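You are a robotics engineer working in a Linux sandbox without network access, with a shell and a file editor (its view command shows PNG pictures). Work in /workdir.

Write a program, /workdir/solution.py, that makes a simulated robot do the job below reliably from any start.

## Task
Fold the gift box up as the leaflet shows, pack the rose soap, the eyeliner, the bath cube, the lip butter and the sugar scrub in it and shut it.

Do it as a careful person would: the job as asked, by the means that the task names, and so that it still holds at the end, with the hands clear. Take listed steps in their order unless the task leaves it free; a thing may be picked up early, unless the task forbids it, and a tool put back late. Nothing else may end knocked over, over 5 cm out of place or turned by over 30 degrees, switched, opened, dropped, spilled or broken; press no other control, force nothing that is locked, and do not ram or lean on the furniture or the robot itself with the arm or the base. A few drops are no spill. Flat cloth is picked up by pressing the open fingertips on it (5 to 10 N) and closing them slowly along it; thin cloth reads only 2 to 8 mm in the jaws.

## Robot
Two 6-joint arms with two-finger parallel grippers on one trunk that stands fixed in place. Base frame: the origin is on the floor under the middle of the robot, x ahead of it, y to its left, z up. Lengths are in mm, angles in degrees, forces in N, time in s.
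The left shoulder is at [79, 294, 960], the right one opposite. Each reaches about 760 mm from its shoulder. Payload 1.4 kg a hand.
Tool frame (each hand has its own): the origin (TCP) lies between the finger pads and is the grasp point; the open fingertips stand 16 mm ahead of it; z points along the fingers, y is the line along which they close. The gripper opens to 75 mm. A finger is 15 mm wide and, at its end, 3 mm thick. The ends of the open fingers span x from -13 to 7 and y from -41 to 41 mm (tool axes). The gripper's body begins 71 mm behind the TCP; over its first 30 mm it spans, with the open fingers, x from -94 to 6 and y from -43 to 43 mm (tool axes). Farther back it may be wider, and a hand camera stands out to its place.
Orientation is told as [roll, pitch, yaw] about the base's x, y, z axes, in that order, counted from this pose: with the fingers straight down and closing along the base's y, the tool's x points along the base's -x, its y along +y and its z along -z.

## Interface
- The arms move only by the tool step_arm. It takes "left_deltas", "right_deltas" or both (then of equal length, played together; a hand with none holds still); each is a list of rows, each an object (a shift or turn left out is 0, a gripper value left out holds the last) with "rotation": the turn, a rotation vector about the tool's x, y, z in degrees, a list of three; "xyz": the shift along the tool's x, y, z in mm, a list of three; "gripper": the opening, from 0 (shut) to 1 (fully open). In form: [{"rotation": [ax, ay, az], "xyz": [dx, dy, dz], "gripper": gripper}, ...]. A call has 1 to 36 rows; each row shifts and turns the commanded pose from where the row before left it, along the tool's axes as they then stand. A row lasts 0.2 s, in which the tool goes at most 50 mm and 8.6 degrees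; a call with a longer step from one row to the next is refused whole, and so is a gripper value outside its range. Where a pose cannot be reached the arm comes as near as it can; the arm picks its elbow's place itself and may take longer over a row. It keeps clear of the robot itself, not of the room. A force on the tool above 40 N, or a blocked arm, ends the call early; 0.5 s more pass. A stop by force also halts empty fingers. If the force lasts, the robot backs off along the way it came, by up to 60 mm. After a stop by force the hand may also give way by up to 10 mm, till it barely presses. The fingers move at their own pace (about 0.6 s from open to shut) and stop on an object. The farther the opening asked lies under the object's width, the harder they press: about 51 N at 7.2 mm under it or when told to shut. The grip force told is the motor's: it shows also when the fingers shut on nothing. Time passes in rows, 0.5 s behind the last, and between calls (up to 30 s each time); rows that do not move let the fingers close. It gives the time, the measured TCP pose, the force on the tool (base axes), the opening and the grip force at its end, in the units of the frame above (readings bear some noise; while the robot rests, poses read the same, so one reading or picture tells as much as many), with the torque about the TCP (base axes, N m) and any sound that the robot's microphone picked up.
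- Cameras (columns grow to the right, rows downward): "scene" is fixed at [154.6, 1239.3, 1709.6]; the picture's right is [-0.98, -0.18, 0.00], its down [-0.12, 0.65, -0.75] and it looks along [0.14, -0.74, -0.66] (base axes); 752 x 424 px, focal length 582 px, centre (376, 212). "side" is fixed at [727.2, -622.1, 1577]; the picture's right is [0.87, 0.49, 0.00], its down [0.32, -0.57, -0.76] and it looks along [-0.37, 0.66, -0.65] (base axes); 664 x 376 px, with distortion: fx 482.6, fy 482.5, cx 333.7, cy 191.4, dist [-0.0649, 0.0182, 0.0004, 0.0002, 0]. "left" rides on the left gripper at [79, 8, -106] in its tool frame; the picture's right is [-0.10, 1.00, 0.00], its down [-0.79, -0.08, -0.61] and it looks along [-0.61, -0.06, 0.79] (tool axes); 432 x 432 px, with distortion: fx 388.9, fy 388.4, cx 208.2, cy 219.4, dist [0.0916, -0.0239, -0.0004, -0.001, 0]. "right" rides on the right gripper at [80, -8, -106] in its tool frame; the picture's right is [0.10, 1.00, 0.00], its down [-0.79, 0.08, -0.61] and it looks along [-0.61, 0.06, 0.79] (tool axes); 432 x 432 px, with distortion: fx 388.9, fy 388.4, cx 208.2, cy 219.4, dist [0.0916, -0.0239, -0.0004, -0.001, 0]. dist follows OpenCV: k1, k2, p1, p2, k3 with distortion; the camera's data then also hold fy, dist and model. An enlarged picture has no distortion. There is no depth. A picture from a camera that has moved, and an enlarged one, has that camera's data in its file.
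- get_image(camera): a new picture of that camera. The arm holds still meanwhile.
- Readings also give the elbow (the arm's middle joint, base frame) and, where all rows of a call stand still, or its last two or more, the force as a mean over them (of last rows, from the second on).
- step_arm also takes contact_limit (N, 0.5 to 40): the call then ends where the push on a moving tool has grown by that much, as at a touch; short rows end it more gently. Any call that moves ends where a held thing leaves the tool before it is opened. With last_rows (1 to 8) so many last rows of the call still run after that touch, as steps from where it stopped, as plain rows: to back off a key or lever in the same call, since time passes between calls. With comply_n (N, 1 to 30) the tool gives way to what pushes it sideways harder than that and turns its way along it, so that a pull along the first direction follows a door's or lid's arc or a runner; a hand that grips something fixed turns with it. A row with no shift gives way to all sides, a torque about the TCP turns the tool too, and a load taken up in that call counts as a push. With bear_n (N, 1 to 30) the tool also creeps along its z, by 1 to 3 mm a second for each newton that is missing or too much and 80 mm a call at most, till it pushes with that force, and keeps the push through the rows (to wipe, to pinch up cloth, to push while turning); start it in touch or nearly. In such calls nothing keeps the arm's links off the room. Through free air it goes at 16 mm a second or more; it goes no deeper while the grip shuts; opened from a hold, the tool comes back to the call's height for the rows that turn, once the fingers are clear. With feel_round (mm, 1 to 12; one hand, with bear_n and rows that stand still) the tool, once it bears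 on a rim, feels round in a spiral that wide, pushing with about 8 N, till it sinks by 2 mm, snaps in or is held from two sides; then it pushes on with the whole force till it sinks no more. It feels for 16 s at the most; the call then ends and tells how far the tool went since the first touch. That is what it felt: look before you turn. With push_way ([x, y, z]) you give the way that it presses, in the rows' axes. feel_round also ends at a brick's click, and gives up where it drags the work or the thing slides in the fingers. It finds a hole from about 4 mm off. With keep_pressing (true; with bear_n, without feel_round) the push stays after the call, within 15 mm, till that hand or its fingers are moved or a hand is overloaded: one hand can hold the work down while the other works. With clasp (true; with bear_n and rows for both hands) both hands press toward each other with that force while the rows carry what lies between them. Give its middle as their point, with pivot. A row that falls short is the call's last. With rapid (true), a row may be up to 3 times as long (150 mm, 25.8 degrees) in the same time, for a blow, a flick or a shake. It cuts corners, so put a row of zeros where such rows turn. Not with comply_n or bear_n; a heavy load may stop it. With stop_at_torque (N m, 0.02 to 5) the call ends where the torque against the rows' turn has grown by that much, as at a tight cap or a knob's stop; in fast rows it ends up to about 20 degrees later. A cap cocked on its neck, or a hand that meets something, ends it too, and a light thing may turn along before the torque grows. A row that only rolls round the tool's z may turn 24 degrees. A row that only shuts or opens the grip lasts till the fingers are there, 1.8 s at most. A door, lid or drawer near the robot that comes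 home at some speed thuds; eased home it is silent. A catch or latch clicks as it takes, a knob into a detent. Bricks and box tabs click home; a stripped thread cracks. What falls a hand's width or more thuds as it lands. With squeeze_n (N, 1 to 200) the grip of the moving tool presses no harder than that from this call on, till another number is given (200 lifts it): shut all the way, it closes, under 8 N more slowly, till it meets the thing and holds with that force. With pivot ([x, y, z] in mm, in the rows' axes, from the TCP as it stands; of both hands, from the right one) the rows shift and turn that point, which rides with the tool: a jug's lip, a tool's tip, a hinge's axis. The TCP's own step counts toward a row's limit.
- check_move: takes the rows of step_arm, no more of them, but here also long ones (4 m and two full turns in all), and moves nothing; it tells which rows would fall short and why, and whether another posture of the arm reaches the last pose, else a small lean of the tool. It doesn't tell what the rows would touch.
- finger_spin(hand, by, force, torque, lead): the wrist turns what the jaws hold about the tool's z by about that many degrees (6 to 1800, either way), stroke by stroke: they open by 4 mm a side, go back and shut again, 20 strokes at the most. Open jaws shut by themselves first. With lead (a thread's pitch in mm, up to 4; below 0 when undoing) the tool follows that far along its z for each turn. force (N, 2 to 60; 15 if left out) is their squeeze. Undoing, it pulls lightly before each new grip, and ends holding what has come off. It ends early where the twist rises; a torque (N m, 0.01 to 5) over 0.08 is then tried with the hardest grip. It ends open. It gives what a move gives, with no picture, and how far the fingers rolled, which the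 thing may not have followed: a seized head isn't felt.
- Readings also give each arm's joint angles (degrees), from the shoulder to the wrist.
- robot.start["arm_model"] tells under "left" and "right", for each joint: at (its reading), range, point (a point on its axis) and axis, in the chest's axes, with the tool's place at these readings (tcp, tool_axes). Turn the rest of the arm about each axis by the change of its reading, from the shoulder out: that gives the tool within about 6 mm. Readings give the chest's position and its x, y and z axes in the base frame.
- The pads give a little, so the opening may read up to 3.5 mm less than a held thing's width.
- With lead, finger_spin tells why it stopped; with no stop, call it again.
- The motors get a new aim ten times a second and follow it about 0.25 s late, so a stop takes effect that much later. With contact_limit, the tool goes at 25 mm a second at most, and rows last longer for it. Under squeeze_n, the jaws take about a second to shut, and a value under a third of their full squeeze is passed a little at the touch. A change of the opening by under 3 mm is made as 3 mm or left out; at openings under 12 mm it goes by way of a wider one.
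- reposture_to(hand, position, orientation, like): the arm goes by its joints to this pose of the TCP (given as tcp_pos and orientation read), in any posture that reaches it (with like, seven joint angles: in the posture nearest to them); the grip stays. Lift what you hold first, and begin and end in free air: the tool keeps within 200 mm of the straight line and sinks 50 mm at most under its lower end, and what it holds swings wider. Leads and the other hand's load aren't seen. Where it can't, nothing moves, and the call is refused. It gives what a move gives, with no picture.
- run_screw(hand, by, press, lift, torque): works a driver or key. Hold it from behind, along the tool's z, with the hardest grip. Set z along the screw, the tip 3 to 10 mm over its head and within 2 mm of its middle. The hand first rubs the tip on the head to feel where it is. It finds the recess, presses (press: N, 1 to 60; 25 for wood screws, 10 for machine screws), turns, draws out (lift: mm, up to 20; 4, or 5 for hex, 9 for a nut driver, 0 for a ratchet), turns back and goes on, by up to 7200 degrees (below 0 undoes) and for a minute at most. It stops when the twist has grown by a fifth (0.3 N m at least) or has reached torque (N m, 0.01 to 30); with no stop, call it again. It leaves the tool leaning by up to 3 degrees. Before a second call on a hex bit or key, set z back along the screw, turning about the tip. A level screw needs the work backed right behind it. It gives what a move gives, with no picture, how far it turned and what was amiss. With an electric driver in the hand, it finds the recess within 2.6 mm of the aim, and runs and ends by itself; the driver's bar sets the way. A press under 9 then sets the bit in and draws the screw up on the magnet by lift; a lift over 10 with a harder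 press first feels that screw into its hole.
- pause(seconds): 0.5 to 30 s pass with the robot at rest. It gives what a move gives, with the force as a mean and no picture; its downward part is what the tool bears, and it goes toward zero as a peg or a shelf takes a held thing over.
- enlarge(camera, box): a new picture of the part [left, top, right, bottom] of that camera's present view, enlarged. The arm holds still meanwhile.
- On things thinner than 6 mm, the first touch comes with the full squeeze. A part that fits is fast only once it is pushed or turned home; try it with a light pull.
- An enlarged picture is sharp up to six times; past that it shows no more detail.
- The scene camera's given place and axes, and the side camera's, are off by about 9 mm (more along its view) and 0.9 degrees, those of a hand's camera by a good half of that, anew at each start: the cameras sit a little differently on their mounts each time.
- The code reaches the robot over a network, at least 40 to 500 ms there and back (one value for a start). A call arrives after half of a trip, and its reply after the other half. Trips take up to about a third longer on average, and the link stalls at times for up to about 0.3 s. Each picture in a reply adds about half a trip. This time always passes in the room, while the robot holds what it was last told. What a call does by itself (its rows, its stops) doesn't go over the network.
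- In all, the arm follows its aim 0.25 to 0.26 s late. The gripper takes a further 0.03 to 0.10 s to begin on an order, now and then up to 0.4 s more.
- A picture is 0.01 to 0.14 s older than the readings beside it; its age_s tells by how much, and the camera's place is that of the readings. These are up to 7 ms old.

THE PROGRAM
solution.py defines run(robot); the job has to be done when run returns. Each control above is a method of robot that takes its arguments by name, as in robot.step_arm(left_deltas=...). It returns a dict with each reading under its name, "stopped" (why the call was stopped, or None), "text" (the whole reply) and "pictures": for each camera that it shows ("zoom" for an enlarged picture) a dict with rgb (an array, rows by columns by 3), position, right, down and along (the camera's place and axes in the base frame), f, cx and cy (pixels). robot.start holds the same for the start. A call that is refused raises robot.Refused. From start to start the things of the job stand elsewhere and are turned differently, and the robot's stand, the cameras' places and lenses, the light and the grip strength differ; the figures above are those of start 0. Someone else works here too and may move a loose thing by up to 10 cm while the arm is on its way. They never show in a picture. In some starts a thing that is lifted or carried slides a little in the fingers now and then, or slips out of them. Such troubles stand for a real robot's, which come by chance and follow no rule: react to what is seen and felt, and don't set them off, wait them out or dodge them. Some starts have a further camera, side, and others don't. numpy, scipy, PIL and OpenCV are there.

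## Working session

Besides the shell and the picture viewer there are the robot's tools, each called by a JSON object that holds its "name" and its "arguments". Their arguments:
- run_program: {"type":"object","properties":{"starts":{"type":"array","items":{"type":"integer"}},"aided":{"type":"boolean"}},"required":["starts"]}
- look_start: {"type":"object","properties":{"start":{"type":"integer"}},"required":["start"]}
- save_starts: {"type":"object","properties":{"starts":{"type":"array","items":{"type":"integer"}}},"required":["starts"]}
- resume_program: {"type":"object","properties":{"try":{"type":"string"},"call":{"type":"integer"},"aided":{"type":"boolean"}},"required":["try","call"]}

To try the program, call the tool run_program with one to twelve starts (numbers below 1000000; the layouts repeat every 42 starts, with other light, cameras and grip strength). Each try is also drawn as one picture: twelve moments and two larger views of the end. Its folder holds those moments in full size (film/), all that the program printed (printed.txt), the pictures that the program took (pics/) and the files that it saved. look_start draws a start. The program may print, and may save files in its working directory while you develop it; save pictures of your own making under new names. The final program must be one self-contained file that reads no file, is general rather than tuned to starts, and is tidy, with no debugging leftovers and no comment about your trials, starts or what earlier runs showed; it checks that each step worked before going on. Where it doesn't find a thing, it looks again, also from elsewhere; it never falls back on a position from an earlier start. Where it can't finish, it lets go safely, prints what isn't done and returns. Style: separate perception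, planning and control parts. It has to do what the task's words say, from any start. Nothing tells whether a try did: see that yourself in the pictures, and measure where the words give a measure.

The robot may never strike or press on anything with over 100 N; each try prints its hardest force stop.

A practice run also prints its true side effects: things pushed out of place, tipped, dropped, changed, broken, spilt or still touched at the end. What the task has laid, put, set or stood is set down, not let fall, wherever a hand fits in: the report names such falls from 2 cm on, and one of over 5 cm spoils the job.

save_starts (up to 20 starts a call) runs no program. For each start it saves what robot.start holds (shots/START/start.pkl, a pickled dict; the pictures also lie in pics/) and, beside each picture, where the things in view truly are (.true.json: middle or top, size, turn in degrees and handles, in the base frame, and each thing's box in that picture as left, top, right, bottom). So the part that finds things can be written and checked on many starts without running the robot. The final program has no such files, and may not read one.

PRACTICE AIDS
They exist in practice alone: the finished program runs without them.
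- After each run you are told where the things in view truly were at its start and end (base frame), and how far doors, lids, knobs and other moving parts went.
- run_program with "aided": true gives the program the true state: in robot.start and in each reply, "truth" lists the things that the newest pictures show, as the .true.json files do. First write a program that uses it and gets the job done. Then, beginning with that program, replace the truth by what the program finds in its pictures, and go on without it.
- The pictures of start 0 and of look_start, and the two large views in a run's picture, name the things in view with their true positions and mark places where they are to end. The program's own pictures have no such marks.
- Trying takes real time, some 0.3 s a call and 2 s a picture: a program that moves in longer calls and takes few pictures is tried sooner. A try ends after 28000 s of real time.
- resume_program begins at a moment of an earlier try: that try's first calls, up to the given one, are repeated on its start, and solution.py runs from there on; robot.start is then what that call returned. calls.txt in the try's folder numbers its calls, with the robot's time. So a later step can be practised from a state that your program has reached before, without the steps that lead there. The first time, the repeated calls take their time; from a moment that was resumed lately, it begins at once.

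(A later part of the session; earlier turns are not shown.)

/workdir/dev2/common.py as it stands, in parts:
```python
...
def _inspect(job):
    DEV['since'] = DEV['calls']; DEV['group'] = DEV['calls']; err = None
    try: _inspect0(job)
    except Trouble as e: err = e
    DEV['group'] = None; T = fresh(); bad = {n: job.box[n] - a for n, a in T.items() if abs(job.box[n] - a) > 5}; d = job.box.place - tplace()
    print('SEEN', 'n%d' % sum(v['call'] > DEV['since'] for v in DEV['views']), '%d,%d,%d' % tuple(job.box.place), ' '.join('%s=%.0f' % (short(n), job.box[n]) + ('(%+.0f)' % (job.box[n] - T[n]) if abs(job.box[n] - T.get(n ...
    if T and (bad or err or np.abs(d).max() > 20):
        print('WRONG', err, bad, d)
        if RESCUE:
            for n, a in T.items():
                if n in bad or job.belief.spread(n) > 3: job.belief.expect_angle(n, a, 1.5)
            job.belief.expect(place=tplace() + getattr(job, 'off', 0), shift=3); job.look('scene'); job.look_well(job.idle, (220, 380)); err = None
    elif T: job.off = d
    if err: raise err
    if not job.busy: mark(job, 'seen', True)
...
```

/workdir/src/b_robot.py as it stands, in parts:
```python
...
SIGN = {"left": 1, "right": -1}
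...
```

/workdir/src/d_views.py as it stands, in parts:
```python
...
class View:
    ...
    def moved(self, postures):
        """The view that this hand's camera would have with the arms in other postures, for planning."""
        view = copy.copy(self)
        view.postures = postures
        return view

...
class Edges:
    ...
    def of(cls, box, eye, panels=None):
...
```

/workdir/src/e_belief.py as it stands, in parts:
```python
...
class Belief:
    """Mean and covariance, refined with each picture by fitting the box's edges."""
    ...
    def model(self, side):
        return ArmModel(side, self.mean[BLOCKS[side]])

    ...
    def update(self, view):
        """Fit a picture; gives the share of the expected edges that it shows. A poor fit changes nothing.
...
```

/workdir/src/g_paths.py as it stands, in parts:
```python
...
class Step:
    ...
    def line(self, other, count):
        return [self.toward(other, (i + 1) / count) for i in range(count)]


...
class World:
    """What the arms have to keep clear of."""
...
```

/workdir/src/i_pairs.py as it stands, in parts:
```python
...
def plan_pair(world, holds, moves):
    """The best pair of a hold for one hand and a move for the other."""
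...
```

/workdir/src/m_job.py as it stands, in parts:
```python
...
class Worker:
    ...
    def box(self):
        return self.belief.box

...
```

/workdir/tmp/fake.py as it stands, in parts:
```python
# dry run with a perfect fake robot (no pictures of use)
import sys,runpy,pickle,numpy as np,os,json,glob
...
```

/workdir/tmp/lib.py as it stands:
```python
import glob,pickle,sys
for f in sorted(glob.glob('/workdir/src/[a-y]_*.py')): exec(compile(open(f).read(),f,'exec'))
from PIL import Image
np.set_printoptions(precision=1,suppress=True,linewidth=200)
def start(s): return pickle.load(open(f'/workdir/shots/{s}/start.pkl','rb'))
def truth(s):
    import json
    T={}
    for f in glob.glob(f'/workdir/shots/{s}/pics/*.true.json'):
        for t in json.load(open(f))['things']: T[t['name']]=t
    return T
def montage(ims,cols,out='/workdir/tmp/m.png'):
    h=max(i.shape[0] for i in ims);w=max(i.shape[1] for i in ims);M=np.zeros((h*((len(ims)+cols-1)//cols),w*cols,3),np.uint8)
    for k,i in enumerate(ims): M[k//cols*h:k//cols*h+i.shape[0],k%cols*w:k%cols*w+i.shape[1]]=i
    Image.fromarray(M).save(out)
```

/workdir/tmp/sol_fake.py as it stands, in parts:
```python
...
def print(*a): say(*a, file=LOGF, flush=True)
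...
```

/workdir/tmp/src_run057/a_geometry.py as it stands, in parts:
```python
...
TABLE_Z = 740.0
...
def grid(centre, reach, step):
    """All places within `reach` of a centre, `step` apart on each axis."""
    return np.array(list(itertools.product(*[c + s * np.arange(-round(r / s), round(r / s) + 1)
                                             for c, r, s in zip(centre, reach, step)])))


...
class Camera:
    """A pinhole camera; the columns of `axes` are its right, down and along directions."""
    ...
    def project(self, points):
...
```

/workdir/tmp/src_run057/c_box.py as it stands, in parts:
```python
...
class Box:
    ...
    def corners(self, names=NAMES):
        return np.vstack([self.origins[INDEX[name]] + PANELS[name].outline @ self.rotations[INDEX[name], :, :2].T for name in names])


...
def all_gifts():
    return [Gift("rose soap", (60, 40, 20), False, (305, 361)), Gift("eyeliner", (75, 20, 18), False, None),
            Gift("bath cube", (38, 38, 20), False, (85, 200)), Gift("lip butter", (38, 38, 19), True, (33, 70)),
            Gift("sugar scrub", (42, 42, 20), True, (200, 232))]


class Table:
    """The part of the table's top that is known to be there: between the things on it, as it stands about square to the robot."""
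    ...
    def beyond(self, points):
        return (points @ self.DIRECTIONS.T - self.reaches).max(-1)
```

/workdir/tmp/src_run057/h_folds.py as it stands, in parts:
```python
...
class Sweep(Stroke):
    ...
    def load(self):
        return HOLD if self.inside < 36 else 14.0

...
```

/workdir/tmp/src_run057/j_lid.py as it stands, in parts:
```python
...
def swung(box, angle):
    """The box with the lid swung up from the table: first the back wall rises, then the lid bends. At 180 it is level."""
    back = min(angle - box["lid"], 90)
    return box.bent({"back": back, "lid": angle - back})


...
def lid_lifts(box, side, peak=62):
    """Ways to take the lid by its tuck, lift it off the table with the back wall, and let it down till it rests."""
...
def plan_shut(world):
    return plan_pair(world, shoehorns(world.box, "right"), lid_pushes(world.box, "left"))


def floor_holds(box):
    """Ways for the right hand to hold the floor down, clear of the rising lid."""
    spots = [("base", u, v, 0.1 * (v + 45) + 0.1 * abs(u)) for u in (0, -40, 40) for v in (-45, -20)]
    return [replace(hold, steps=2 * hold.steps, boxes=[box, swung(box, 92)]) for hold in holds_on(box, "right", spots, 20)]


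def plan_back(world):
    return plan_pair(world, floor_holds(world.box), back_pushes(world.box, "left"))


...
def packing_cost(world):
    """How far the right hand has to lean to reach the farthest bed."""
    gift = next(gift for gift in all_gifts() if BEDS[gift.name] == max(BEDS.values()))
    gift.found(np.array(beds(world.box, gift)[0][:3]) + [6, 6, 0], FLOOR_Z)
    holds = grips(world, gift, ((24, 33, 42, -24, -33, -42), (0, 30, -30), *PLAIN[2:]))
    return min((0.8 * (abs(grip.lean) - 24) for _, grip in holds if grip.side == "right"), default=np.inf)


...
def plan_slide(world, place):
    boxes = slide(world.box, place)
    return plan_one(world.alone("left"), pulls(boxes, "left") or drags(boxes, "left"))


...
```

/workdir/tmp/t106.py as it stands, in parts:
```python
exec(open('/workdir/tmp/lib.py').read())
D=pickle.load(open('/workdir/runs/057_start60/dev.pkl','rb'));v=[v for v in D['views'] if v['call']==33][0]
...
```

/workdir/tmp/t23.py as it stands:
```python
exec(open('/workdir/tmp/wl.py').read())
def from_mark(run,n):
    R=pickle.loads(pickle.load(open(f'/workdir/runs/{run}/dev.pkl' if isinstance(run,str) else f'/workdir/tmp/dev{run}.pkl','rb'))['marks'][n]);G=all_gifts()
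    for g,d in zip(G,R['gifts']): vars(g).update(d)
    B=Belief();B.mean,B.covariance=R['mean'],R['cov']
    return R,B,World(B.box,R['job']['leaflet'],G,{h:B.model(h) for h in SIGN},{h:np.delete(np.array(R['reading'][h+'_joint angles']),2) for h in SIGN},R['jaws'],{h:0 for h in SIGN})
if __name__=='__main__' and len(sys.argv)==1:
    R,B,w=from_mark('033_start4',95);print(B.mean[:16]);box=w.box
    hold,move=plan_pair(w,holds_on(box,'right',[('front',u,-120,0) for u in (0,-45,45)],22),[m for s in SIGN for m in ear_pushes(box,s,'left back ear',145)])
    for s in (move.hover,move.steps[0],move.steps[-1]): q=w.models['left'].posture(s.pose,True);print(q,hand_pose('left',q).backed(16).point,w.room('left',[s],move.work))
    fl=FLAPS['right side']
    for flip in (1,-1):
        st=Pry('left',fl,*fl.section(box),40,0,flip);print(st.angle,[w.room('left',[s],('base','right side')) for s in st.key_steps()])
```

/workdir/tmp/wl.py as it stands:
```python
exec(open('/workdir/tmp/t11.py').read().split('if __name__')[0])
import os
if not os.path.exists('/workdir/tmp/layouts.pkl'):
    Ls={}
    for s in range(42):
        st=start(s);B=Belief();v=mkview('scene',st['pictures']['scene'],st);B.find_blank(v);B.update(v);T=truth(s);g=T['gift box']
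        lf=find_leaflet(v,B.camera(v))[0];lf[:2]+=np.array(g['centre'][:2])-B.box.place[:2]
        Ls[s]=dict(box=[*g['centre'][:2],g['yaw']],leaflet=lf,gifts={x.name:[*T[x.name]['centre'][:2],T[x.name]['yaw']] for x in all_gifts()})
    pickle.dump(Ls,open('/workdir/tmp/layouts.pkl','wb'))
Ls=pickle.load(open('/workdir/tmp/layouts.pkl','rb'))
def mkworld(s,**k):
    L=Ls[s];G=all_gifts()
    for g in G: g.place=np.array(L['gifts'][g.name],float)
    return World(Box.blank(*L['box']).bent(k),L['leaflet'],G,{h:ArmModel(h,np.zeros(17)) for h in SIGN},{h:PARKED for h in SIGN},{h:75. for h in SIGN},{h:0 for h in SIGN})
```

```bash
cd /workdir; rm -rf tmp/src_run058; cp -r src tmp/src_run058; for d in runs/058_*; do echo "== $d"; grep -h "TROUBLE\|STOP\|^END\|Not done\|The box is\|Traceback\|thud\|WRONG" $d/log.txt | grep -v "left the tool" | cut -c1-190; done
```

```text
== runs/058_start102
WRONG None {'right front ear': np.float64(7.699161870267203), 'right back ear': np.float64(7.828126791883399)} [-4.9 -1.1 -0.1]
WRONG None {'right front ear': np.float64(7.690204651264389)} [-5.7 -2.4 -0.2]
WRONG None {'right front ear': np.float64(7.564037545517656)} [-5.5 -2.4 -0.5]
WRONG None {'right front ear': np.float64(7.56234602278411), 'right back ear': np.float64(7.693364795421064)} [-5.3 -1.3 -0.6]
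WRONG None {'right front ear': np.float64(7.336520606141741), 'right back ear': np.float64(7.642887940481627)} [-5.4 -1.7 -0.3]
WRONG None {'right front ear': np.float64(7.336402237969676), 'right back ear': np.float64(7.524749081200553)} [-5.4 -2.1 -0.1]
WRONG None {'right front ear': np.float64(7.082962825114009), 'right back ear': np.float64(7.464101571001714)} [-5.4 -1.5 -0.4]
WRONG None {'right back ear': np.float64(7.404438239506152)} [-6.  -3.6 -0.2]
WRONG None {'right front ear': np.float64(6.441069492586562)} [-6.1 -2.8 -0.3]
WRONG None {'right front ear': np.float64(6.443795224807283), 'right back ear': np.float64(7.295515576156352)} [-5.6 -3.3 -0.2]
WRONG None {'right front ear': np.float64(6.429217237048413)} [-5.8 -3.  -0.2]
WRONG None {'right front ear': np.float64(6.22915076063106)} [-5.9 -2.8 -0.3]
  STOP 335 None ["right hand out of reach, approached as far as the arm can: row 1 (row 1: the arm can't take that pose from this posture; short by 0.0 mm and 3.0 degre"]
WRONG None {'top': np.float64(5.124434408353494)} [-6.1 -2.8 -0.6]
WRONG None {'top': np.float64(6.017566646107923), 'inner': np.float64(-5.433243305496973)} [-6.9 -1.4 -0.4]
WRONG None {'top': np.float64(6.504599030241707), 'inner': np.float64(-5.981877875501752)} [-5.7 -1.3 -0.5]
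WRONG None {'top': np.float64(6.938108215309683)} [-5.8 -3.9 -0.5]
WRONG None {'top': np.float64(7.77969444413435), 'inner': np.float64(-7.077935558215444)} [-6.  -2.6 -0.7]
WRONG None {'top': np.float64(7.916800238404008), 'inner': np.float64(-7.190286360943944)} [-5.6 -1.7 -0.6]
WRONG None {'top': np.float64(8.16175621222051), 'inner': np.float64(-7.469954996493087)} [-5.9 -3.   0.2]
WRONG None {'top': np.float64(7.572376866250849), 'inner': np.float64(-7.126527074074602)} [-6.1 -1.9 -0.5]
The box is folded, packed and shut.
END t1455 387,87,10 
== runs/058_start108
  STOP 112 None ["left hand out of reach, approached as far as the arm can: row 2 (row 2: the arm would meet the robot's body; short by 13.0 mm and 4.0 degrees)"]
  STOP 113 stopped in row 6 (left hand): the arm was blocked (hand on something outside); the command []
  STOP 157 None ["left hand out of reach, approached as far as the arm can: row 2 (row 2: the arm would meet the robot's body; short by 9.0 mm and 3.0 degrees)"]
WRONG None {'top': np.float64(-11.709543372831448), 'inner': np.float64(12.029024263495705)} [ 1.3 -1.7  0. ]
WRONG None {'top': np.float64(-11.789731449098783), 'inner': np.float64(11.747178930527907)} [ 0.2 -2.1 -0.4]
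WRONG None {'top': np.float64(-11.791248499672081), 'inner': np.float64(11.751681779882995)} [ 0.8 -2.2 -0.2]
WRONG None {'top': np.float64(-11.78785126457722), 'inner': np.float64(11.725740107571772)} [ 0.6 -2.1 -0.3]
WRONG None {'top': np.float64(-11.73980134462716), 'inner': np.float64(11.92334608463952)} [ 0.5 -1.3 -0.3]
WRONG None {'top': np.float64(-11.759788417788073), 'inner': np.float64(11.608240678313313)} [ 0.8 -1.8 -0.3]
WRONG None {'top': np.float64(-11.818264731993741), 'inner': np.float64(10.872703650963919)} [ 0.8 -1.8 -0.4]
WRONG None {'top': np.float64(5.2525777119978585)} [ 0.  -2.1  0. ]
WRONG None {'top': np.float64(5.116150261043231)} [ 0.5 -1.5 -0.2]
WRONG None {'top': np.float64(5.257300913449441)} [ 1.2 -1.2 -0.6]
WRONG None {'top': np.float64(5.915473301190303), 'inner': np.float64(-5.512722240018505)} [ 0.4 -0.7 -0.2]
WRONG None {'top': np.float64(6.3206885416364145), 'inner': np.float64(-5.776322619053758)} [ 0.7 -0.9 -0.1]
WRONG None {'top': np.float64(7.471263075258946), 'inner': np.float64(-6.662187648193495)} [ 0.8 -0.4  0.1]
WRONG None {'top': np.float64(7.397685953002039), 'inner': np.float64(-7.338256169489625)} [ 0.8 -1.5  0.1]
WRONG None {'top': np.float64(7.217756358457564), 'inner': np.float64(-7.902190090429059)} [ 0.4 -2.  -0. ]
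WRONG None {'top': np.float64(7.937890584201426), 'right back ear': np.float64(-7.4337897015385295), 'right wing': np.float64(-5.5)} [ 0.5 -0.9  0.2]
The box is folded, packed and shut.
END t1474 392,87,9 
== runs/058_start111
WRONG None {'left back ear': np.float64(5.52736786527203), 'left front ear': np.float64(5.574948820153163)} [-6.3  3.8  0.1]
WRONG None {'left back ear': np.float64(5.483264925402343), 'left front ear': np.float64(5.542126699152195)} [-5.7  4.2 -0.4]
WRONG None {'left back ear': np.float64(5.48942238227524), 'left front ear': np.float64(5.447478815524865)} [-6.6  3.9 -0.4]
WRONG None {'left front ear': np.float64(5.328800911460239)} [-6.9  4.8 -0.4]
WRONG None {'left front ear': np.float64(5.33109048321169)} [-6.5  4.2 -0.4]
WRONG None {'top': np.float64(6.269179675994408), 'inner': np.float64(-5.219878870112254)} [-6.4  5.3  0.4]
WRONG None {'top': np.float64(6.718789356747081), 'inner': np.float64(-5.631760021618447)} [-7.2  5.   0.4]
WRONG None {'top': np.float64(7.348907397782256), 'inner': np.float64(-6.005586312899325)} [-7.7  4.4  0.4]
WRONG None {'top': np.float64(8.014333926539948), 'inner': np.float64(-6.521929142917983)} [-7.5  4.3 -0.4]
WRONG None {'top': np.float64(10.170278648887319), 'inner': np.float64(-8.608815045322586)} [-6.8  4.4 -0.4]
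WRONG None {'top': np.float64(10.246752356142153), 'inner': np.float64(-8.981326011551076)} [-7.3  8.   0. ]
WRONG None {'top': np.float64(9.738678313804101), 'inner': np.float64(-9.49356458770032)} [-7.3  6.  -0. ]
WRONG None {'top': np.float64(9.223234843356963), 'inner': np.float64(-9.330965709081553)} [-7.9  6.1  0.3]
The box is folded, packed and shut.
END t1308 422,-20,0 
== runs/058_start116
WRONG None {'top': np.float64(5.032571890943643)} [ 1.7 -1.8  0.3]
WRONG None {'top': np.float64(5.353453929357727), 'inner': np.float64(-5.14540327602181)} [ 0.5 -2.   0.4]
WRONG None {'top': np.float64(5.426974069762281), 'inner': np.float64(-5.403604372702475)} [ 1.5 -2.3  0.8]
WRONG None {'top': np.float64(6.055014100803149)} [ 0.6 -2.7  0.8]
WRONG None {'top': np.float64(6.372864404908498)} [ 1.2 -2.8  0.2]
WRONG None {'top': np.float64(6.527203384512035), 'inner': np.float64(-5.998568504441252)} [ 0.3 -2.8  0.5]
WRONG None {'top': np.float64(7.088924585935828), 'inner': np.float64(-6.3545588302300615)} [ 1.2 -1.8  0.6]
WRONG None {'top': np.float64(7.368184119098672)} [ 1.4 -1.6  0.5]
WRONG None {'top': np.float64(7.64028212840789), 'inner': np.float64(-6.833870417904521)} [ 0.9 -2.   0.4]
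WRONG None {'top': np.float64(7.893107118197918)} [ 0.3 -2.5  0.5]
WRONG None {'top': np.float64(8.266052162877685), 'inner': np.float64(-7.486483870061633)} [ 0.7 -2.6  0.4]
WRONG None {'top': np.float64(8.475651700492023), 'inner': np.float64(-7.722703315339274)} [ 0.5 -2.4  0.4]
WRONG None {'top': np.float64(8.176598623147697), 'inner': np.float64(-8.176677981559124)} [ 1.1 -2.3  0.3]
WRONG None {'top': np.float64(8.687279087918597), 'right back ear': np.float64(-5.9069645026524285)} [ 0.4 -2.2  0.4]
The box is folded, packed and shut.
END t1360 379,92,9 
== runs/058_start121
  STOP 114 stopped in row 6 (left hand): the force on the tool passed its limit at 40 N (the readings []
WRONG None {'right front ear': np.float64(5.976554659812581), 'right back ear': np.float64(6.357652865280152)} [-3.4  3.8 -0.4]
WRONG None {'right front ear': np.float64(5.53640783136759)} [-3.   3.7 -0.1]
WRONG None {'right front ear': np.float64(5.490349436189453), 'right back ear': np.float64(6.189283796796493)} [-3.   3.3 -0. ]
WRONG None {'right front ear': np.float64(5.493190093785555)} [-3.5  3.4  0. ]
WRONG None {'right front ear': np.float64(5.366149233495914)} [-1.9  3.4  0.5]
  STOP 447 None ["right hand out of reach, approached as far as the arm can: row 1 (row 1: the arm can't take that pose from this posture; short by 0.0 mm and 3.0 degre"]
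WRONG None {'top': np.float64(5.179383914395146)} [-2.9  3.1 -0.1]
WRONG None {'top': np.float64(5.776631609567872)} [-2.6  2.7 -0.4]
WRONG None {'inner': np.float64(-5.005494366823385), 'top': np.float64(5.760788082343865)} [-2.5  2.7 -0.3]
WRONG None {'inner': np.float64(-5.315287569453687), 'top': np.float64(5.7814440307794825)} [-3.1  4.1 -0.4]
WRONG None {'left wing': np.float64(-5.299999999999997), 'right back ear': np.float64(-7.387671490032588)} [-3.1  2.9 -0.3]
The box is folded, packed and shut.
END t1660 417,42,10 
== runs/058_start76
WRONG None {'right front ear': np.float64(7.795853134986478), 'right back ear': np.float64(7.9908698694596385)} [0.1 3.2 0.4]
WRONG None {'right front ear': np.float64(7.714817030744939)} [0.5 2.2 0.6]
WRONG None {'right front ear': np.float64(7.705759905028542), 'right back ear': np.float64(7.892409444971536)} [0.  1.9 0.6]
WRONG None {'right front ear': np.float64(7.687523033084946)} [0.8 2.  0.7]
WRONG None {'top': np.float64(5.706095942972695)} [1.1 3.1 0.5]
WRONG None {'top': np.float64(5.682251513385708)} [0.2 2.4 0.6]
WRONG None {'top': np.float64(6.029540421137725)} [-0.2  1.5 -0.6]
WRONG None {'top': np.float64(6.575944538787041), 'inner': np.float64(-5.859439038435241)} [1.7 3.2 0.2]
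WRONG None {'top': np.float64(6.874173200242836), 'inner': np.float64(-6.412528518547347)} [1.  3.6 0. ]
WRONG None {'top': np.float64(6.9385633298943645), 'inner': np.float64(-6.436518977974671)} [1.5 3.1 0. ]
WRONG None {'top': np.float64(6.8707452023459865), 'inner': np.float64(-6.3711862481630135)} [ 0.6  4.1 -0. ]
The box is folded, packed and shut.
END t1719 456,-3,11 
== runs/058_start78
WRONG None {'top': np.float64(5.288963290399934), 'inner': np.float64(-5.015180888891933)} [-0.1 -1.5  0.1]
WRONG None {'top': np.float64(5.684575729379048), 'inner': np.float64(-5.287578215444597)} [-0.1 -1.3 -0.7]
WRONG None {'top': np.float64(6.151529876780131)} [-1.1 -2.1 -0.5]
WRONG None {'top': np.float64(6.4527681363264975)} [-0.5 -2.1 -0.3]
WRONG None {'top': np.float64(7.063965793305002), 'inner': np.float64(-6.173295754261574)} [ 0.1 -1.8 -0.4]
WRONG None {'top': np.float64(7.216031696522208)} [ 0.  -1.1  0.2]
WRONG None {'top': np.float64(7.445891479188589), 'inner': np.float64(-6.37709006565963)} [-0.3 -2.3  0.1]
WRONG None {'top': np.float64(7.699568686933347), 'inner': np.float64(-6.518440564048234)} [-0.5 -2.7  0.1]
WRONG None {'top': np.float64(7.797619370169457)} [-0.  -2.2  0. ]
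WRONG None {'top': np.float64(9.096406350937329), 'inner': np.float64(-8.233927806616222)} [-0.8 -0.9 -0.5]
WRONG None {'top': np.float64(10.748982594491366), 'inner': np.float64(-9.754401521393618)} [-0.2 -1.4 -0.2]
WRONG None {'top': np.float64(10.980144129610949), 'inner': np.float64(-10.165972344891784)} [-0.3 -1.1 -0.2]
WRONG None {'top': np.float64(10.921194676858036), 'inner': np.float64(-10.181309255250639)} [ 0.  -0.8 -0.1]
The box is folded, packed and shut.
END t1621 461,-36,20 
== runs/058_start80
WRONG None {'right front ear': np.float64(9.912866298935011), 'right back ear': np.float64(9.866281617769078)} [-0.4  0.4  0.1]
WRONG None {'right front ear': np.float64(9.765106360138834), 'right back ear': np.float64(9.923607822238399)} [-1.6  0.2  0.4]
WRONG None {'right front ear': np.float64(9.712923992144303), 'right back ear': np.float64(9.953150572756096)} [-2.3  1.1  0.5]
WRONG None {'top': np.float64(5.126137646979117)} [-2.4  0.8 -0.4]
WRONG None {'top': np.float64(5.75772514300418)} [-1.2  1.5 -0.2]
WRONG None {'top': np.float64(6.055215760526622), 'inner': np.float64(-5.170667887887433)} [-2.1  1.8  0. ]
WRONG None {'top': np.float64(6.2899538777294595), 'inner': np.float64(-5.412579222663879)} [-1.9  1.2  0.1]
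WRONG None {'top': np.float64(6.706519015725689), 'inner': np.float64(-5.79220297658938)} [-1.   1.5 -0.3]
WRONG None {'top': np.float64(6.946422387476659)} [-2.   1.4 -0.2]
WRONG None {'top': np.float64(7.3126194971828085), 'inner': np.float64(-6.330128003397888)} [-1.5  1.3  0.1]
WRONG None {'top': np.float64(7.154124693590063), 'inner': np.float64(-6.222999947069013)} [-1.9  0.9  0.2]
WRONG None {'top': np.float64(6.937678824114684), 'inner': np.float64(-6.542159732723334)} [-1.9 -0.1  0.1]
WRONG None {'top': np.float64(7.111967823710685), 'inner': np.float64(-6.632031136796641), 'left wing': np.float64(-5.900000000000006)} [-1.1  2.5  0.1]
The box is folded, packed and shut.
END t1735 458,-48,1 
== runs/058_start81
WRONG None {'right front ear': np.float64(7.807060346258563)} [-5.9  2.  -0.1]
WRONG None {'right front ear': np.float64(7.789965627913534)} [-6.5  1.6  0.1]
WRONG None {'right front ear': np.float64(7.762858033236811)} [-5.7  1.7 -0.1]
WRONG None {'right front ear': np.float64(7.585943449038244)} [-5.8  2.1 -0.2]
WRONG None {'right front ear': np.float64(7.5572615888899835)} [-6.1  1.3 -0.1]
WRONG None {'right front ear': np.float64(7.435086464489516)} [-6.1  1.7  0.3]
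WRONG None {'right front ear': np.float64(7.445303714931101)} [-5.9  1.7  0. ]
WRONG None {'right front ear': np.float64(7.450561869554249)} [-6.4  1.8  0.7]
WRONG None {'right front ear': np.float64(7.20072796172322)} [-5.7  2.3  0.5]
WRONG None {'right front ear': np.float64(7.140051678724389)} [-6.1  2.5  0.5]
WRONG None {'right front ear': np.float64(7.209470828266482)} [-6.1  0.9  0.8]
WRONG None {'right side': np.float64(5.320712962268246)} [-7.1  3.8  0.4]
The box is folded, packed and shut.
END t1666 403,84,9 
== runs/058_start82
WRONG None {'right back ear': np.float64(8.95936040916006), 'right front ear': np.float64(8.955853290980434)} [ 3.1 -1.1  0.2]
WRONG None {'right back ear': np.float64(9.037890831700754), 'right front ear': np.float64(8.896140198786616)} [ 3.1 -0.8  0.2]
WRONG None {'right back ear': np.float64(9.008985645988249)} [ 2.2 -0.9  0. ]
WRONG None {'right back ear': np.float64(9.050357146118628)} [ 3.1  0.1 -0.1]
WRONG None {'right back ear': np.float64(9.084905608519495)} [ 3.1 -0.4 -0.2]
WRONG None {'right back ear': np.float64(9.073402015907819)} [ 2.1 -0.2 -0.2]
WRONG None {'right front ear': np.float64(8.377670243697183)} [ 2.3 -0.6  0.2]
WRONG None {'right back ear': np.float64(9.006818068359978)} [ 2.6 -1.  -0. ]
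WRONG None {'right back ear': np.float64(8.918296539792975), 'right front ear': np.float64(8.03453879422647)} [ 2.  -0.5  0.2]
WRONG None {'right back ear': np.float64(8.775300763980885), 'right front ear': np.float64(8.030709094275531)} [ 2.9 -0.5  0.2]
WRONG None {'right front ear': np.float64(8.059189889688188)} [ 2.8 -0.9  0.3]
WRONG None {'right front ear': np.float64(7.959393037889669)} [ 2.2  0.1 -0.7]
WRONG None {'top': np.float64(5.243860276451471), 'inner': np.float64(-5.033263873650583)} [ 1.7  0.6 -0. ]
WRONG None {'top': np.float64(5.601142133377621), 'inner': np.float64(-5.249306551999879)} [2.3 0.8 0.2]
WRONG None {'top': np.float64(6.033998368715984)} [1.8 0.2 0.2]
WRONG None {'top': np.float64(6.526001447270801), 'inner': np.float64(-5.8590227891884865)} [1.5 0.9 0.3]
WRONG None {'top': np.float64(6.459816130478032), 'inner': np.float64(-6.048023629101721)} [ 1.2 -0.1 -0. ]
WRONG None {'top': np.float64(6.857772622253705), 'inner': np.float64(-6.298524065597462)} [2.  0.5 0. ]
The box is folded, packed and shut.
END t1545 456,0,0 
== runs/058_start83
WRONG None {'right front ear': np.float64(9.488882414920152), 'right back ear': np.float64(9.574981788101569)} [ 0.6  2.4 -0.3]
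WRONG None {'right front ear': np.float64(9.456426188296652), 'right back ear': np.float64(9.538787419812625)} [ 0.4  2.  -0.3]
WRONG None {'top': np.float64(7.518484812419473)} [-0.1  1.3  0.2]
WRONG None {'top': np.float64(7.787289983559319), 'inner': np.float64(-6.637630302983837)} [-0.5  1.2  0.3]
WRONG None {'top': np.float64(8.175012971263214), 'inner': np.float64(-6.955704282628631)} [0.  1.  0.3]
WRONG None {'top': np.float64(8.477159613025464), 'inner': np.float64(-7.067987614602572)} [-0.3  1.7  0.4]
WRONG None {'top': np.float64(9.034614724788398), 'inner': np.float64(-7.271616479290643)} [0.6 2.2 0.6]
WRONG None {'top': np.float64(8.86263436413968), 'inner': np.float64(-7.699321955999437)} [0.4 1.3 0.6]
WRONG None {'top': np.float64(9.156204633412699), 'inner': np.float64(-8.014975754977797)} [0.2 1.7 0.2]
WRONG None {'top': np.float64(9.15639675785836), 'inner': np.float64(-8.322573304266598)} [-0.3  1.2  0.1]
WRONG None {'top': np.float64(9.38602573825601), 'inner': np.float64(-8.725495915018612)} [0.3 1.3 0.1]
WRONG None {'top': np.float64(9.820724410575949)} [-0.1  1.6 -0.1]
The box is folded, packed and shut.
END t1495 394,82,8 
== runs/058_start85
  STOP 99 stopped in row 3 (left hand): the force on the tool passed its limit at 40 N (the readings []
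WRONG None {'right front ear': np.float64(5.287996759516693), 'right back ear': np.float64(6.215997614553803)} [-6.1  8.9 -0.2]
WRONG None {'right front ear': np.float64(5.206549165625101)} [-5.   7.9  0.2]
WRONG None {'right front ear': np.float64(5.104818797389485), 'right back ear': np.float64(6.211052253521662)} [-6.1  7.7  0.3]
WRONG None {'right front ear': np.float64(6.500303841579708)} [-6.2  6.1  0.7]
WRONG None {'right front ear': np.float64(5.599766309692328)} [-5.3  7.3  0.7]
WRONG None {'right front ear': np.float64(5.440169650027471)} [-4.8  7.5  0.8]
WRONG None {'right front ear': np.float64(5.124830662794125)} [-4.5  8.2  0.7]
TROUBLE 623 the hands find no room to lift the lid
TROUBLE 645 the hands find no room to lift the lid
WRONG None {'top': np.float64(5.1451178261001616)} [-3.8  9.5  0.1]
TROUBLE 665 the hands find no room to lift the lid
TROUBLE 685 the hands find no room to lift the lid
Not done: fold the back wall up, pack the gifts, shut the lid, draw the hands back. Reason: the hands find no room to lift the lid.
END t1497 505,83,10 fro=90 lbe=86 ls=90 lw=94 rbe=83 rfe=90 top=89
```

```bash
cd /workdir && sed -i 's/if abs(job.box\[n\] - a) > 5}/if abs(job.box[n] - a) > 7 and n not in ("top", "inner") and a > -3}/' dev2/common.py; cat tmp/why.py; grep -h "SLIDE\|CARRY\|^MARK" runs/058_start85/log.txt | cut -c1-150;  grep -h "SLIDE" runs/050_start43/log.txt runs/048_start1/log.txt | cut -c1-100; grep -h "SLIDE" tmp/log1.txt | cut -c1-100
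```

```text
exec(open('/workdir/tmp/t23.py').read().split('if __name__')[0])
def why(w,side,step,work=()):
    m=w.models[side];q=m.posture(step.pose);c=m.spheres(q,step.opening);out={'joint':2*(joint_room(q)-3)}
    d=w.box.distances(c)-RADII
    for i,n in enumerate(NAMES): out[n]=(d[i][~FINGERS] if n in work else d[i]).min()-2
    out['table']=(c[:,2]-TABLE_Z-RADII)[~FINGERS].min()-5;out['leaf']=(beyond_leaflet(c,w.leaflet)-RADII).min()-20;out['trunk']=(beyond_trunk(c)-RADII)[~UPPER_ARM].min()-5
    for g in w.gifts: out[g.name]=(g.distance(c)-RADII).min()-3
    if w.postures[OTHER[side]] is not None: out['arm']=(between_arms(c,w.models[OTHER[side]].spheres(w.postures[OTHER[side]],w.openings[OTHER[side]]))-RADII).min()
    return {k:int(v) for k,v in out.items() if v<2},q
MARK find_box 29 t58 wall84 cpu4 514,307,-5 
MARK find_gifts 44 t77 wall111 cpu7 514,307,-5 
CARRY 202 rose soap right 90 15 [420  63  80] [ 540 -150   80]
CARRY 216 bath cube right 90 30 [518   7 -11] [ 640 -130   17]
SLIDE [505.8 316.1  -5.1] [495. 180.  20.] ('left side',) l at [-85  34  23] z [ 0.2  0.  -1. ] x [0. 1. 0.] c1
MARK fold_sides 289 t545 wall892 cpu33 500,175,20 ls=80 rbe=-6 rfe=-6 rs=86
SLIDE [491.5 193.1  19.3] [455. 315.   0.] ('left side',) l at [-85  35  23] z [ 0.2 -0.  -1. ] x [ 0.  1. -0.] c1
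SLIDE [457.8 310.1  -0.3] [495. 135.  20.] ('left side',) l at [-86  35  23] z [ 0.2  0.  -1. ] x [0. 1. 0.] c1
MARK fold_ears 386 t820 wall1537 cpu150 501,129,19 inn=12 lbe=86 lfe=86 rbe=83 rfe=87
MARK roll_front 440 t908 wall1753 cpu154 503,124,20 fro=90 inn=90 lbe=86 lfe=90 ls=89 rbe=83 rs=89 top=89
SLIDE [499.2 133.1  20.8] [475.  90.   0.] ('left side',) l at [-81  34  23] z [ 0. -0. -1.] x [-0.  1. -0.] c1
SLIDE [476.6  96.3   0.8] [495.  90.  10.] ('left side',) l at [-81  34  23] z [-0.  0. -1.] x [-0.  1.  0.] c1
MARK fold_lid_flaps 623 t1314 wall2454 cpu187 505,83,10 lbe=86 ls=90 lw=94 rbe=83 rs=89 rw=92 tuc=63
MARK find_gifts 645 t1371 wall2596 cpu243 505,83,10 fro=90 inn=90 lbe=86 lfe=90 ls=90 rbe=83 rfe=90 rs=89 top=89
MARK find_gifts 665 t1435 wall2738 cpu298 505,83,10 fro=90 inn=90 lbe=86 ls=90 rbe=83 rfe=90 rs=89 top=89
MARK find_gifts 685 t1497 wall2875 cpu351 505,83,10 fro=90 lbe=86 ls=90 lw=94 rbe=83 rfe=90 top=89
SLIDE [505.  319.3  -3.6] [495. 315. -20.] ('left side',) l at [-85   0  23] z [ 0.2 -0.  -1. ] x [ 
SLIDE [499.6 314.8 -18.7] [495. 180.  20.] ('left side',) l at [-85   0  23] z [ 0.2  0.  -1. ] x [-
SLIDE [490.9 185.4  19.4] [455. 180.   0.] ('left side',) l at [-86  35  23] z [ 0.2 -0.  -1. ] x [ 
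SLIDE [464.5 183.   -3. ] [495.  45.  10.] ('left side',) l at [-81  35  23] z [ 0.  0. -1.] x [-0. 
SLIDE [500.   50.8  10.4] [475.   0.   0.] ('left side',) l at [-81  34  23] z [-0. -0. -1.] x [ 0. 
SLIDE [502.5 313.   -4.6] [415. 315.   0.] ('left side',) l at [-85  34  23] z [ 0.2 -0.  -1. ] x [-
SLIDE [417.7 320.   -0.7] [395. 135. -20.] ('left side',) l at [-90  35  22] z [ 0.4 -0.  -0.9] x [ 
SLIDE [394.7 139.  -19.6] [415. 180.  10.] ('left side',) l at [-90  35  22] z [ 0.4 -0.  -0.9] x [-
SLIDE [415.  174.4   3.8] [355.  90.   0.] ('left side',) l at [-82  35  23] z [ 0. -0. -1.] x [ 0. 
SLIDE [509.1 297.2  -5. ] [495. 180.  20.] ('left side',) l at [-84  35  23] z [ 0.1 -0.  -1. ] x [ 
SLIDE [495. 180.  20.] [475. 135. -20.] ('left side',) l at [-85  34  23] z [ 0.2 -0.  -1. ] x [-0. 
SLIDE [475. 135. -20.] [475. 180.   0.] ('left side',) l at [-87  35  23] z [ 0.3  0.  -1. ] x [0. 1
SLIDE [475. 180.   0.] [495.  90.  10.] ('left side',) l at [-82  35  23] z [ 0.  0. -1.] x [0. 1. 0
SLIDE [495.  90.  10.] [475.   0.   0.] ('left side',) l at [-82  34  23] z [ 0. -0. -1.] x [ 0.  1.
```

View /workdir/runs/058_start85/film.png

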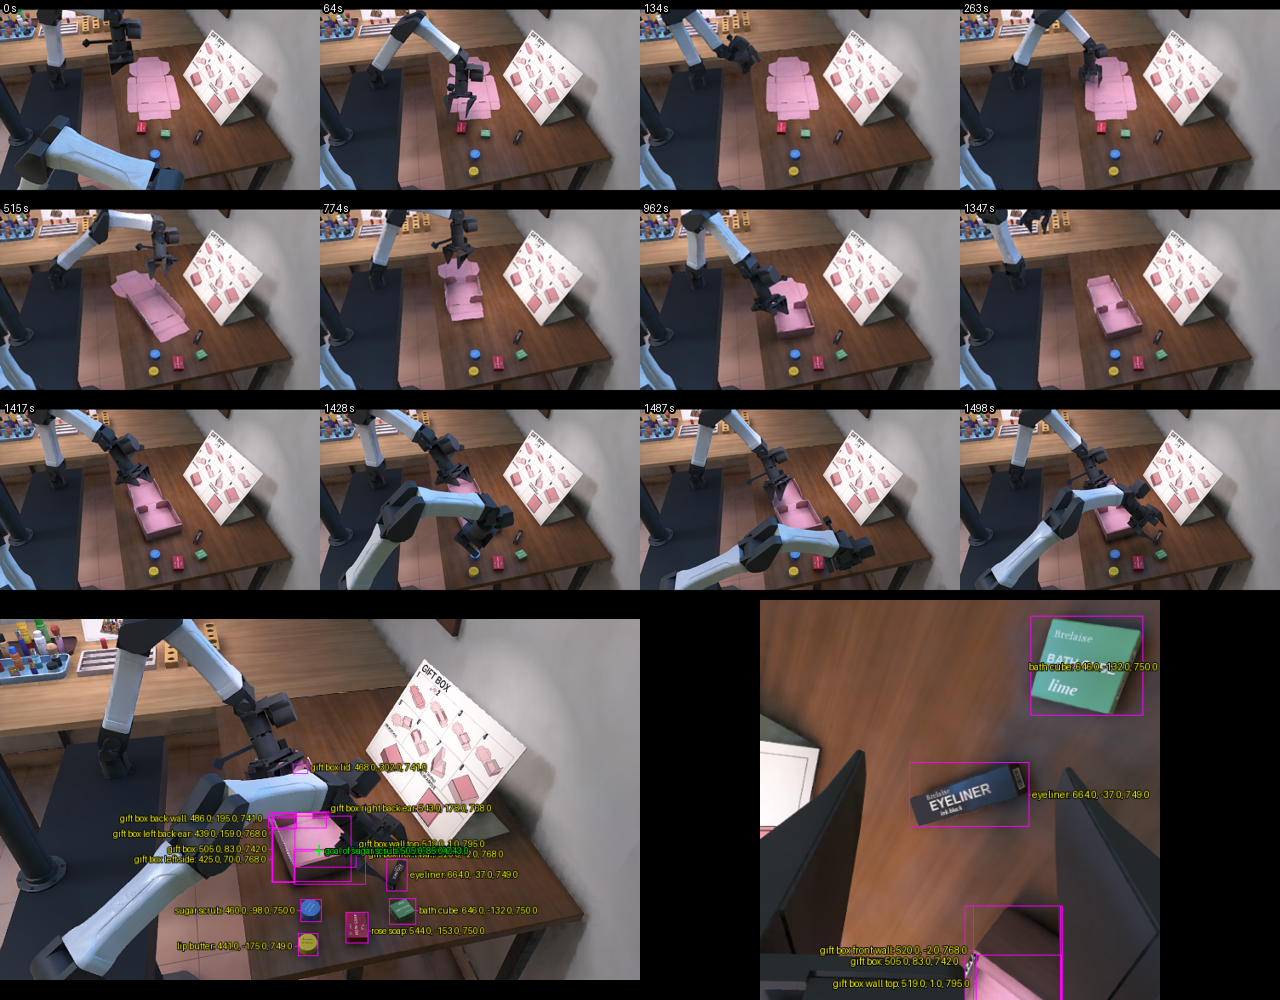

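```bash
cd /workdir && sed -n 1,14p tmp/t23.py; cat > tmp/t107.py <<'E'
exec(open('/workdir/tmp/lib.py').read())
import time
def world_of(run,call):
    M=pickle.load(open(f'/workdir/runs/{run}/dev.pkl','rb'))['marks'];m=pickle.loads(M[call]);B=Belief();B.mean=m['mean'];G=all_gifts()
    for g,d in zip(G,m['gifts']): vars(g).update(d)
    T=Table.__new__(Table);T.reaches=m['table']
    return World(B.box,m['job']['leaflet'],G,{s:B.model(s) for s in SIGN},{s:np.delete(np.array(m['reading'][s+'_joint angles']),2) for s in SIGN},m['jaws'],dict(left=0,right=0),T)
if __name__=='__main__':
    w=world_of('058_start85',623);box=w.box;bare=replace(w,gifts=[]);print(box.place,w.leaflet,w.table.reaches,[w.models[s].errors[:3] if hasattr(w.models[s],'errors') else '' for s in SIGN])
    for place in grid((475,0,10),(20,45,10),(20,45,10)):
        b=box.moved(place);W=replace(bare,box=b);oh=w.table.beyond(b.corners(['base'])).max()
        lifted,standing=(replace(W,box=swung(b,a)) for a in (20,42))
        print(place,'oh %.0f'%oh,*(['pack %.0f shut %.0f back %.0f lift %.0f slide %.0f'%(packing_cost(standing),plan_shut(standing).cost,plan_back(lifted).cost,plan_pair(W,floor_holds(b),lid_lifts(b,'left')).cost,plan_slide(bare,place).cost)] if oh<75 else []))
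E
time python3 tmp/t107.py
```

```text
exec(open('/workdir/tmp/wl.py').read())
def from_mark(run,n):
    R=pickle.loads(pickle.load(open(f'/workdir/runs/{run}/dev.pkl' if isinstance(run,str) else f'/workdir/tmp/dev{run}.pkl','rb'))['marks'][n]);G=all_gifts()
    for g,d in zip(G,R['gifts']): vars(g).update(d)
    B=Belief();B.mean,B.covariance=R['mean'],R['cov']
    return R,B,World(B.box,R['job']['leaflet'],G,{h:B.model(h) for h in SIGN},{h:np.delete(np.array(R['reading'][h+'_joint angles']),2) for h in SIGN},R['jaws'],{h:0 for h in SIGN})
if __name__=='__main__' and len(sys.argv)==1:
    R,B,w=from_mark('033_start4',95);print(B.mean[:16]);box=w.box
    hold,move=plan_pair(w,holds_on(box,'right',[('front',u,-120,0) for u in (0,-45,45)],22),[m for s in SIGN for m in ear_pushes(box,s,'left back ear',145)])
    for s in (move.hover,move.steps[0],move.steps[-1]): q=w.models['left'].posture(s.pose,True);print(q,hand_pose('left',q).backed(16).point,w.room('left',[s],move.work))
    fl=FLAPS['right side']
    for flip in (1,-1):
        st=Pry('left',fl,*fl.section(box),40,0,flip);print(st.angle,[w.room('left',[s],('base','right side')) for s in st.key_steps()])
[500.9  92.5  10. ] [747. 227.  13.] [ 917.7  935.4  935.   601.2  533.4  455.2 -372.5 -420.  -412.4  105.2  168.1  227.7] ['', '']
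[455 -45   0] oh 61 pack 0 shut 13 back 0 lift 6 slide 2
[455 -45  10] oh 60 pack 0 shut 13 back 3 lift 10 slide 2
[455 -45  20] oh 71 pack 0 shut 13 back 0 lift 12 slide 2
[455   0   0] oh 55 pack 0 shut 13 back 8 lift 9 slide 2
[455   0  10] oh 60 pack 0 shut 13 back 4 lift 10 slide 2
[455   0  20] oh 71 pack 0 shut 13 back 5 lift 12 slide 2
[455  45   0] oh 48 pack inf shut 13 back 13 lift 14 slide 2
[455  45  10] oh 60 pack 0 shut 13 back 8 lift 14 slide 2
[455  45  20] oh 71 pack 0 shut 13 back 7 lift 14 slide 2
[475 -45   0] oh 41 pack 0 shut 14 back 1 lift 8 slide 2
[475 -45  10] oh 40 pack 0 shut 13 back 2 lift 12 slide 2
[475 -45  20] oh 51 pack 0 shut 13 back 4 lift 20 slide 2
[475   0   0] oh 35 pack 0 shut 13 back 13 lift 14 slide 2
[475   0  10] oh 40 pack 0 shut 13 back 8 lift 14 slide 2
[475   0  20] oh 51 pack 0 shut 13 back 4 lift 12 slide 2
[475  45   0] oh 28 pack inf shut 13 back 13 lift 14 slide 2
[475  45  10] oh 40 pack inf shut 13 back 8 lift 14 slide 2
[475  45  20] oh 51 pack inf shut 17 back 8 lift 14 slide 2
[495 -45   0] oh 21 pack 0 shut 14 back 7 lift 11 slide 2
[495 -45  10] oh 20 pack 0 shut 14 back 8 lift 20 slide 2
[495 -45  20] oh 31 pack 0 shut 17 back 4 lift 16 slide 6
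[495   0   0] oh 15 pack inf shut 14 back 13 lift 14 slide 2
[495   0  10] oh 20 pack 0 shut 13 back 8 lift 14 slide 2
[495   0  20] oh 31 pack 0 shut 17 back 7 lift 17 slide 2
[495  45   0] oh 9 pack inf shut 14 back 17 lift 19 slide 2
[495  45  10] oh 20 pack inf shut 13 back 10 lift 16 slide 2
[495  45  20] oh 31 pack inf shut 17 back 12 lift 18 slide 2
real	0m41.069s
user	0m41.093s
sys	0m0.104s
```

```bash
cd /workdir; cat > tmp/t108.py <<'E'
exec(open('/workdir/tmp/lib.py').read())
import json,glob
ims=[]
cells=np.stack(np.meshgrid(np.arange(0,1200,6.0),np.arange(500,-800,-6.0),[TABLE_Z]),-1)[:,:,0]
for s in range(42):
    st=pickle.load(open(f'/workdir/shots/{s}/start.pkl','rb'));p=st['pictures'].get('side',st['pictures']['scene']);cam=Camera.of(p)
    px=cam.project(cells).astype(np.float32);im=cv2.remap(p['rgb'],px[...,0],px[...,1],1)
    im=(255*(im/255.)**0.6).astype(np.uint8)
    for y in (0,-200,-400): cv2.line(im,(0,(500-y)//6),(12,(500-y)//6),(0,255,0))
    for x in (200,400,600,800): cv2.line(im,(x//6,205),(x//6,216),(0,255,0))
    cv2.putText(im,str(s),(2,14),0,.5,(255,255,0));ims.append(im)
montage(ims,7)
E
python3 tmp/t108.py
```

```text
(no output)
```

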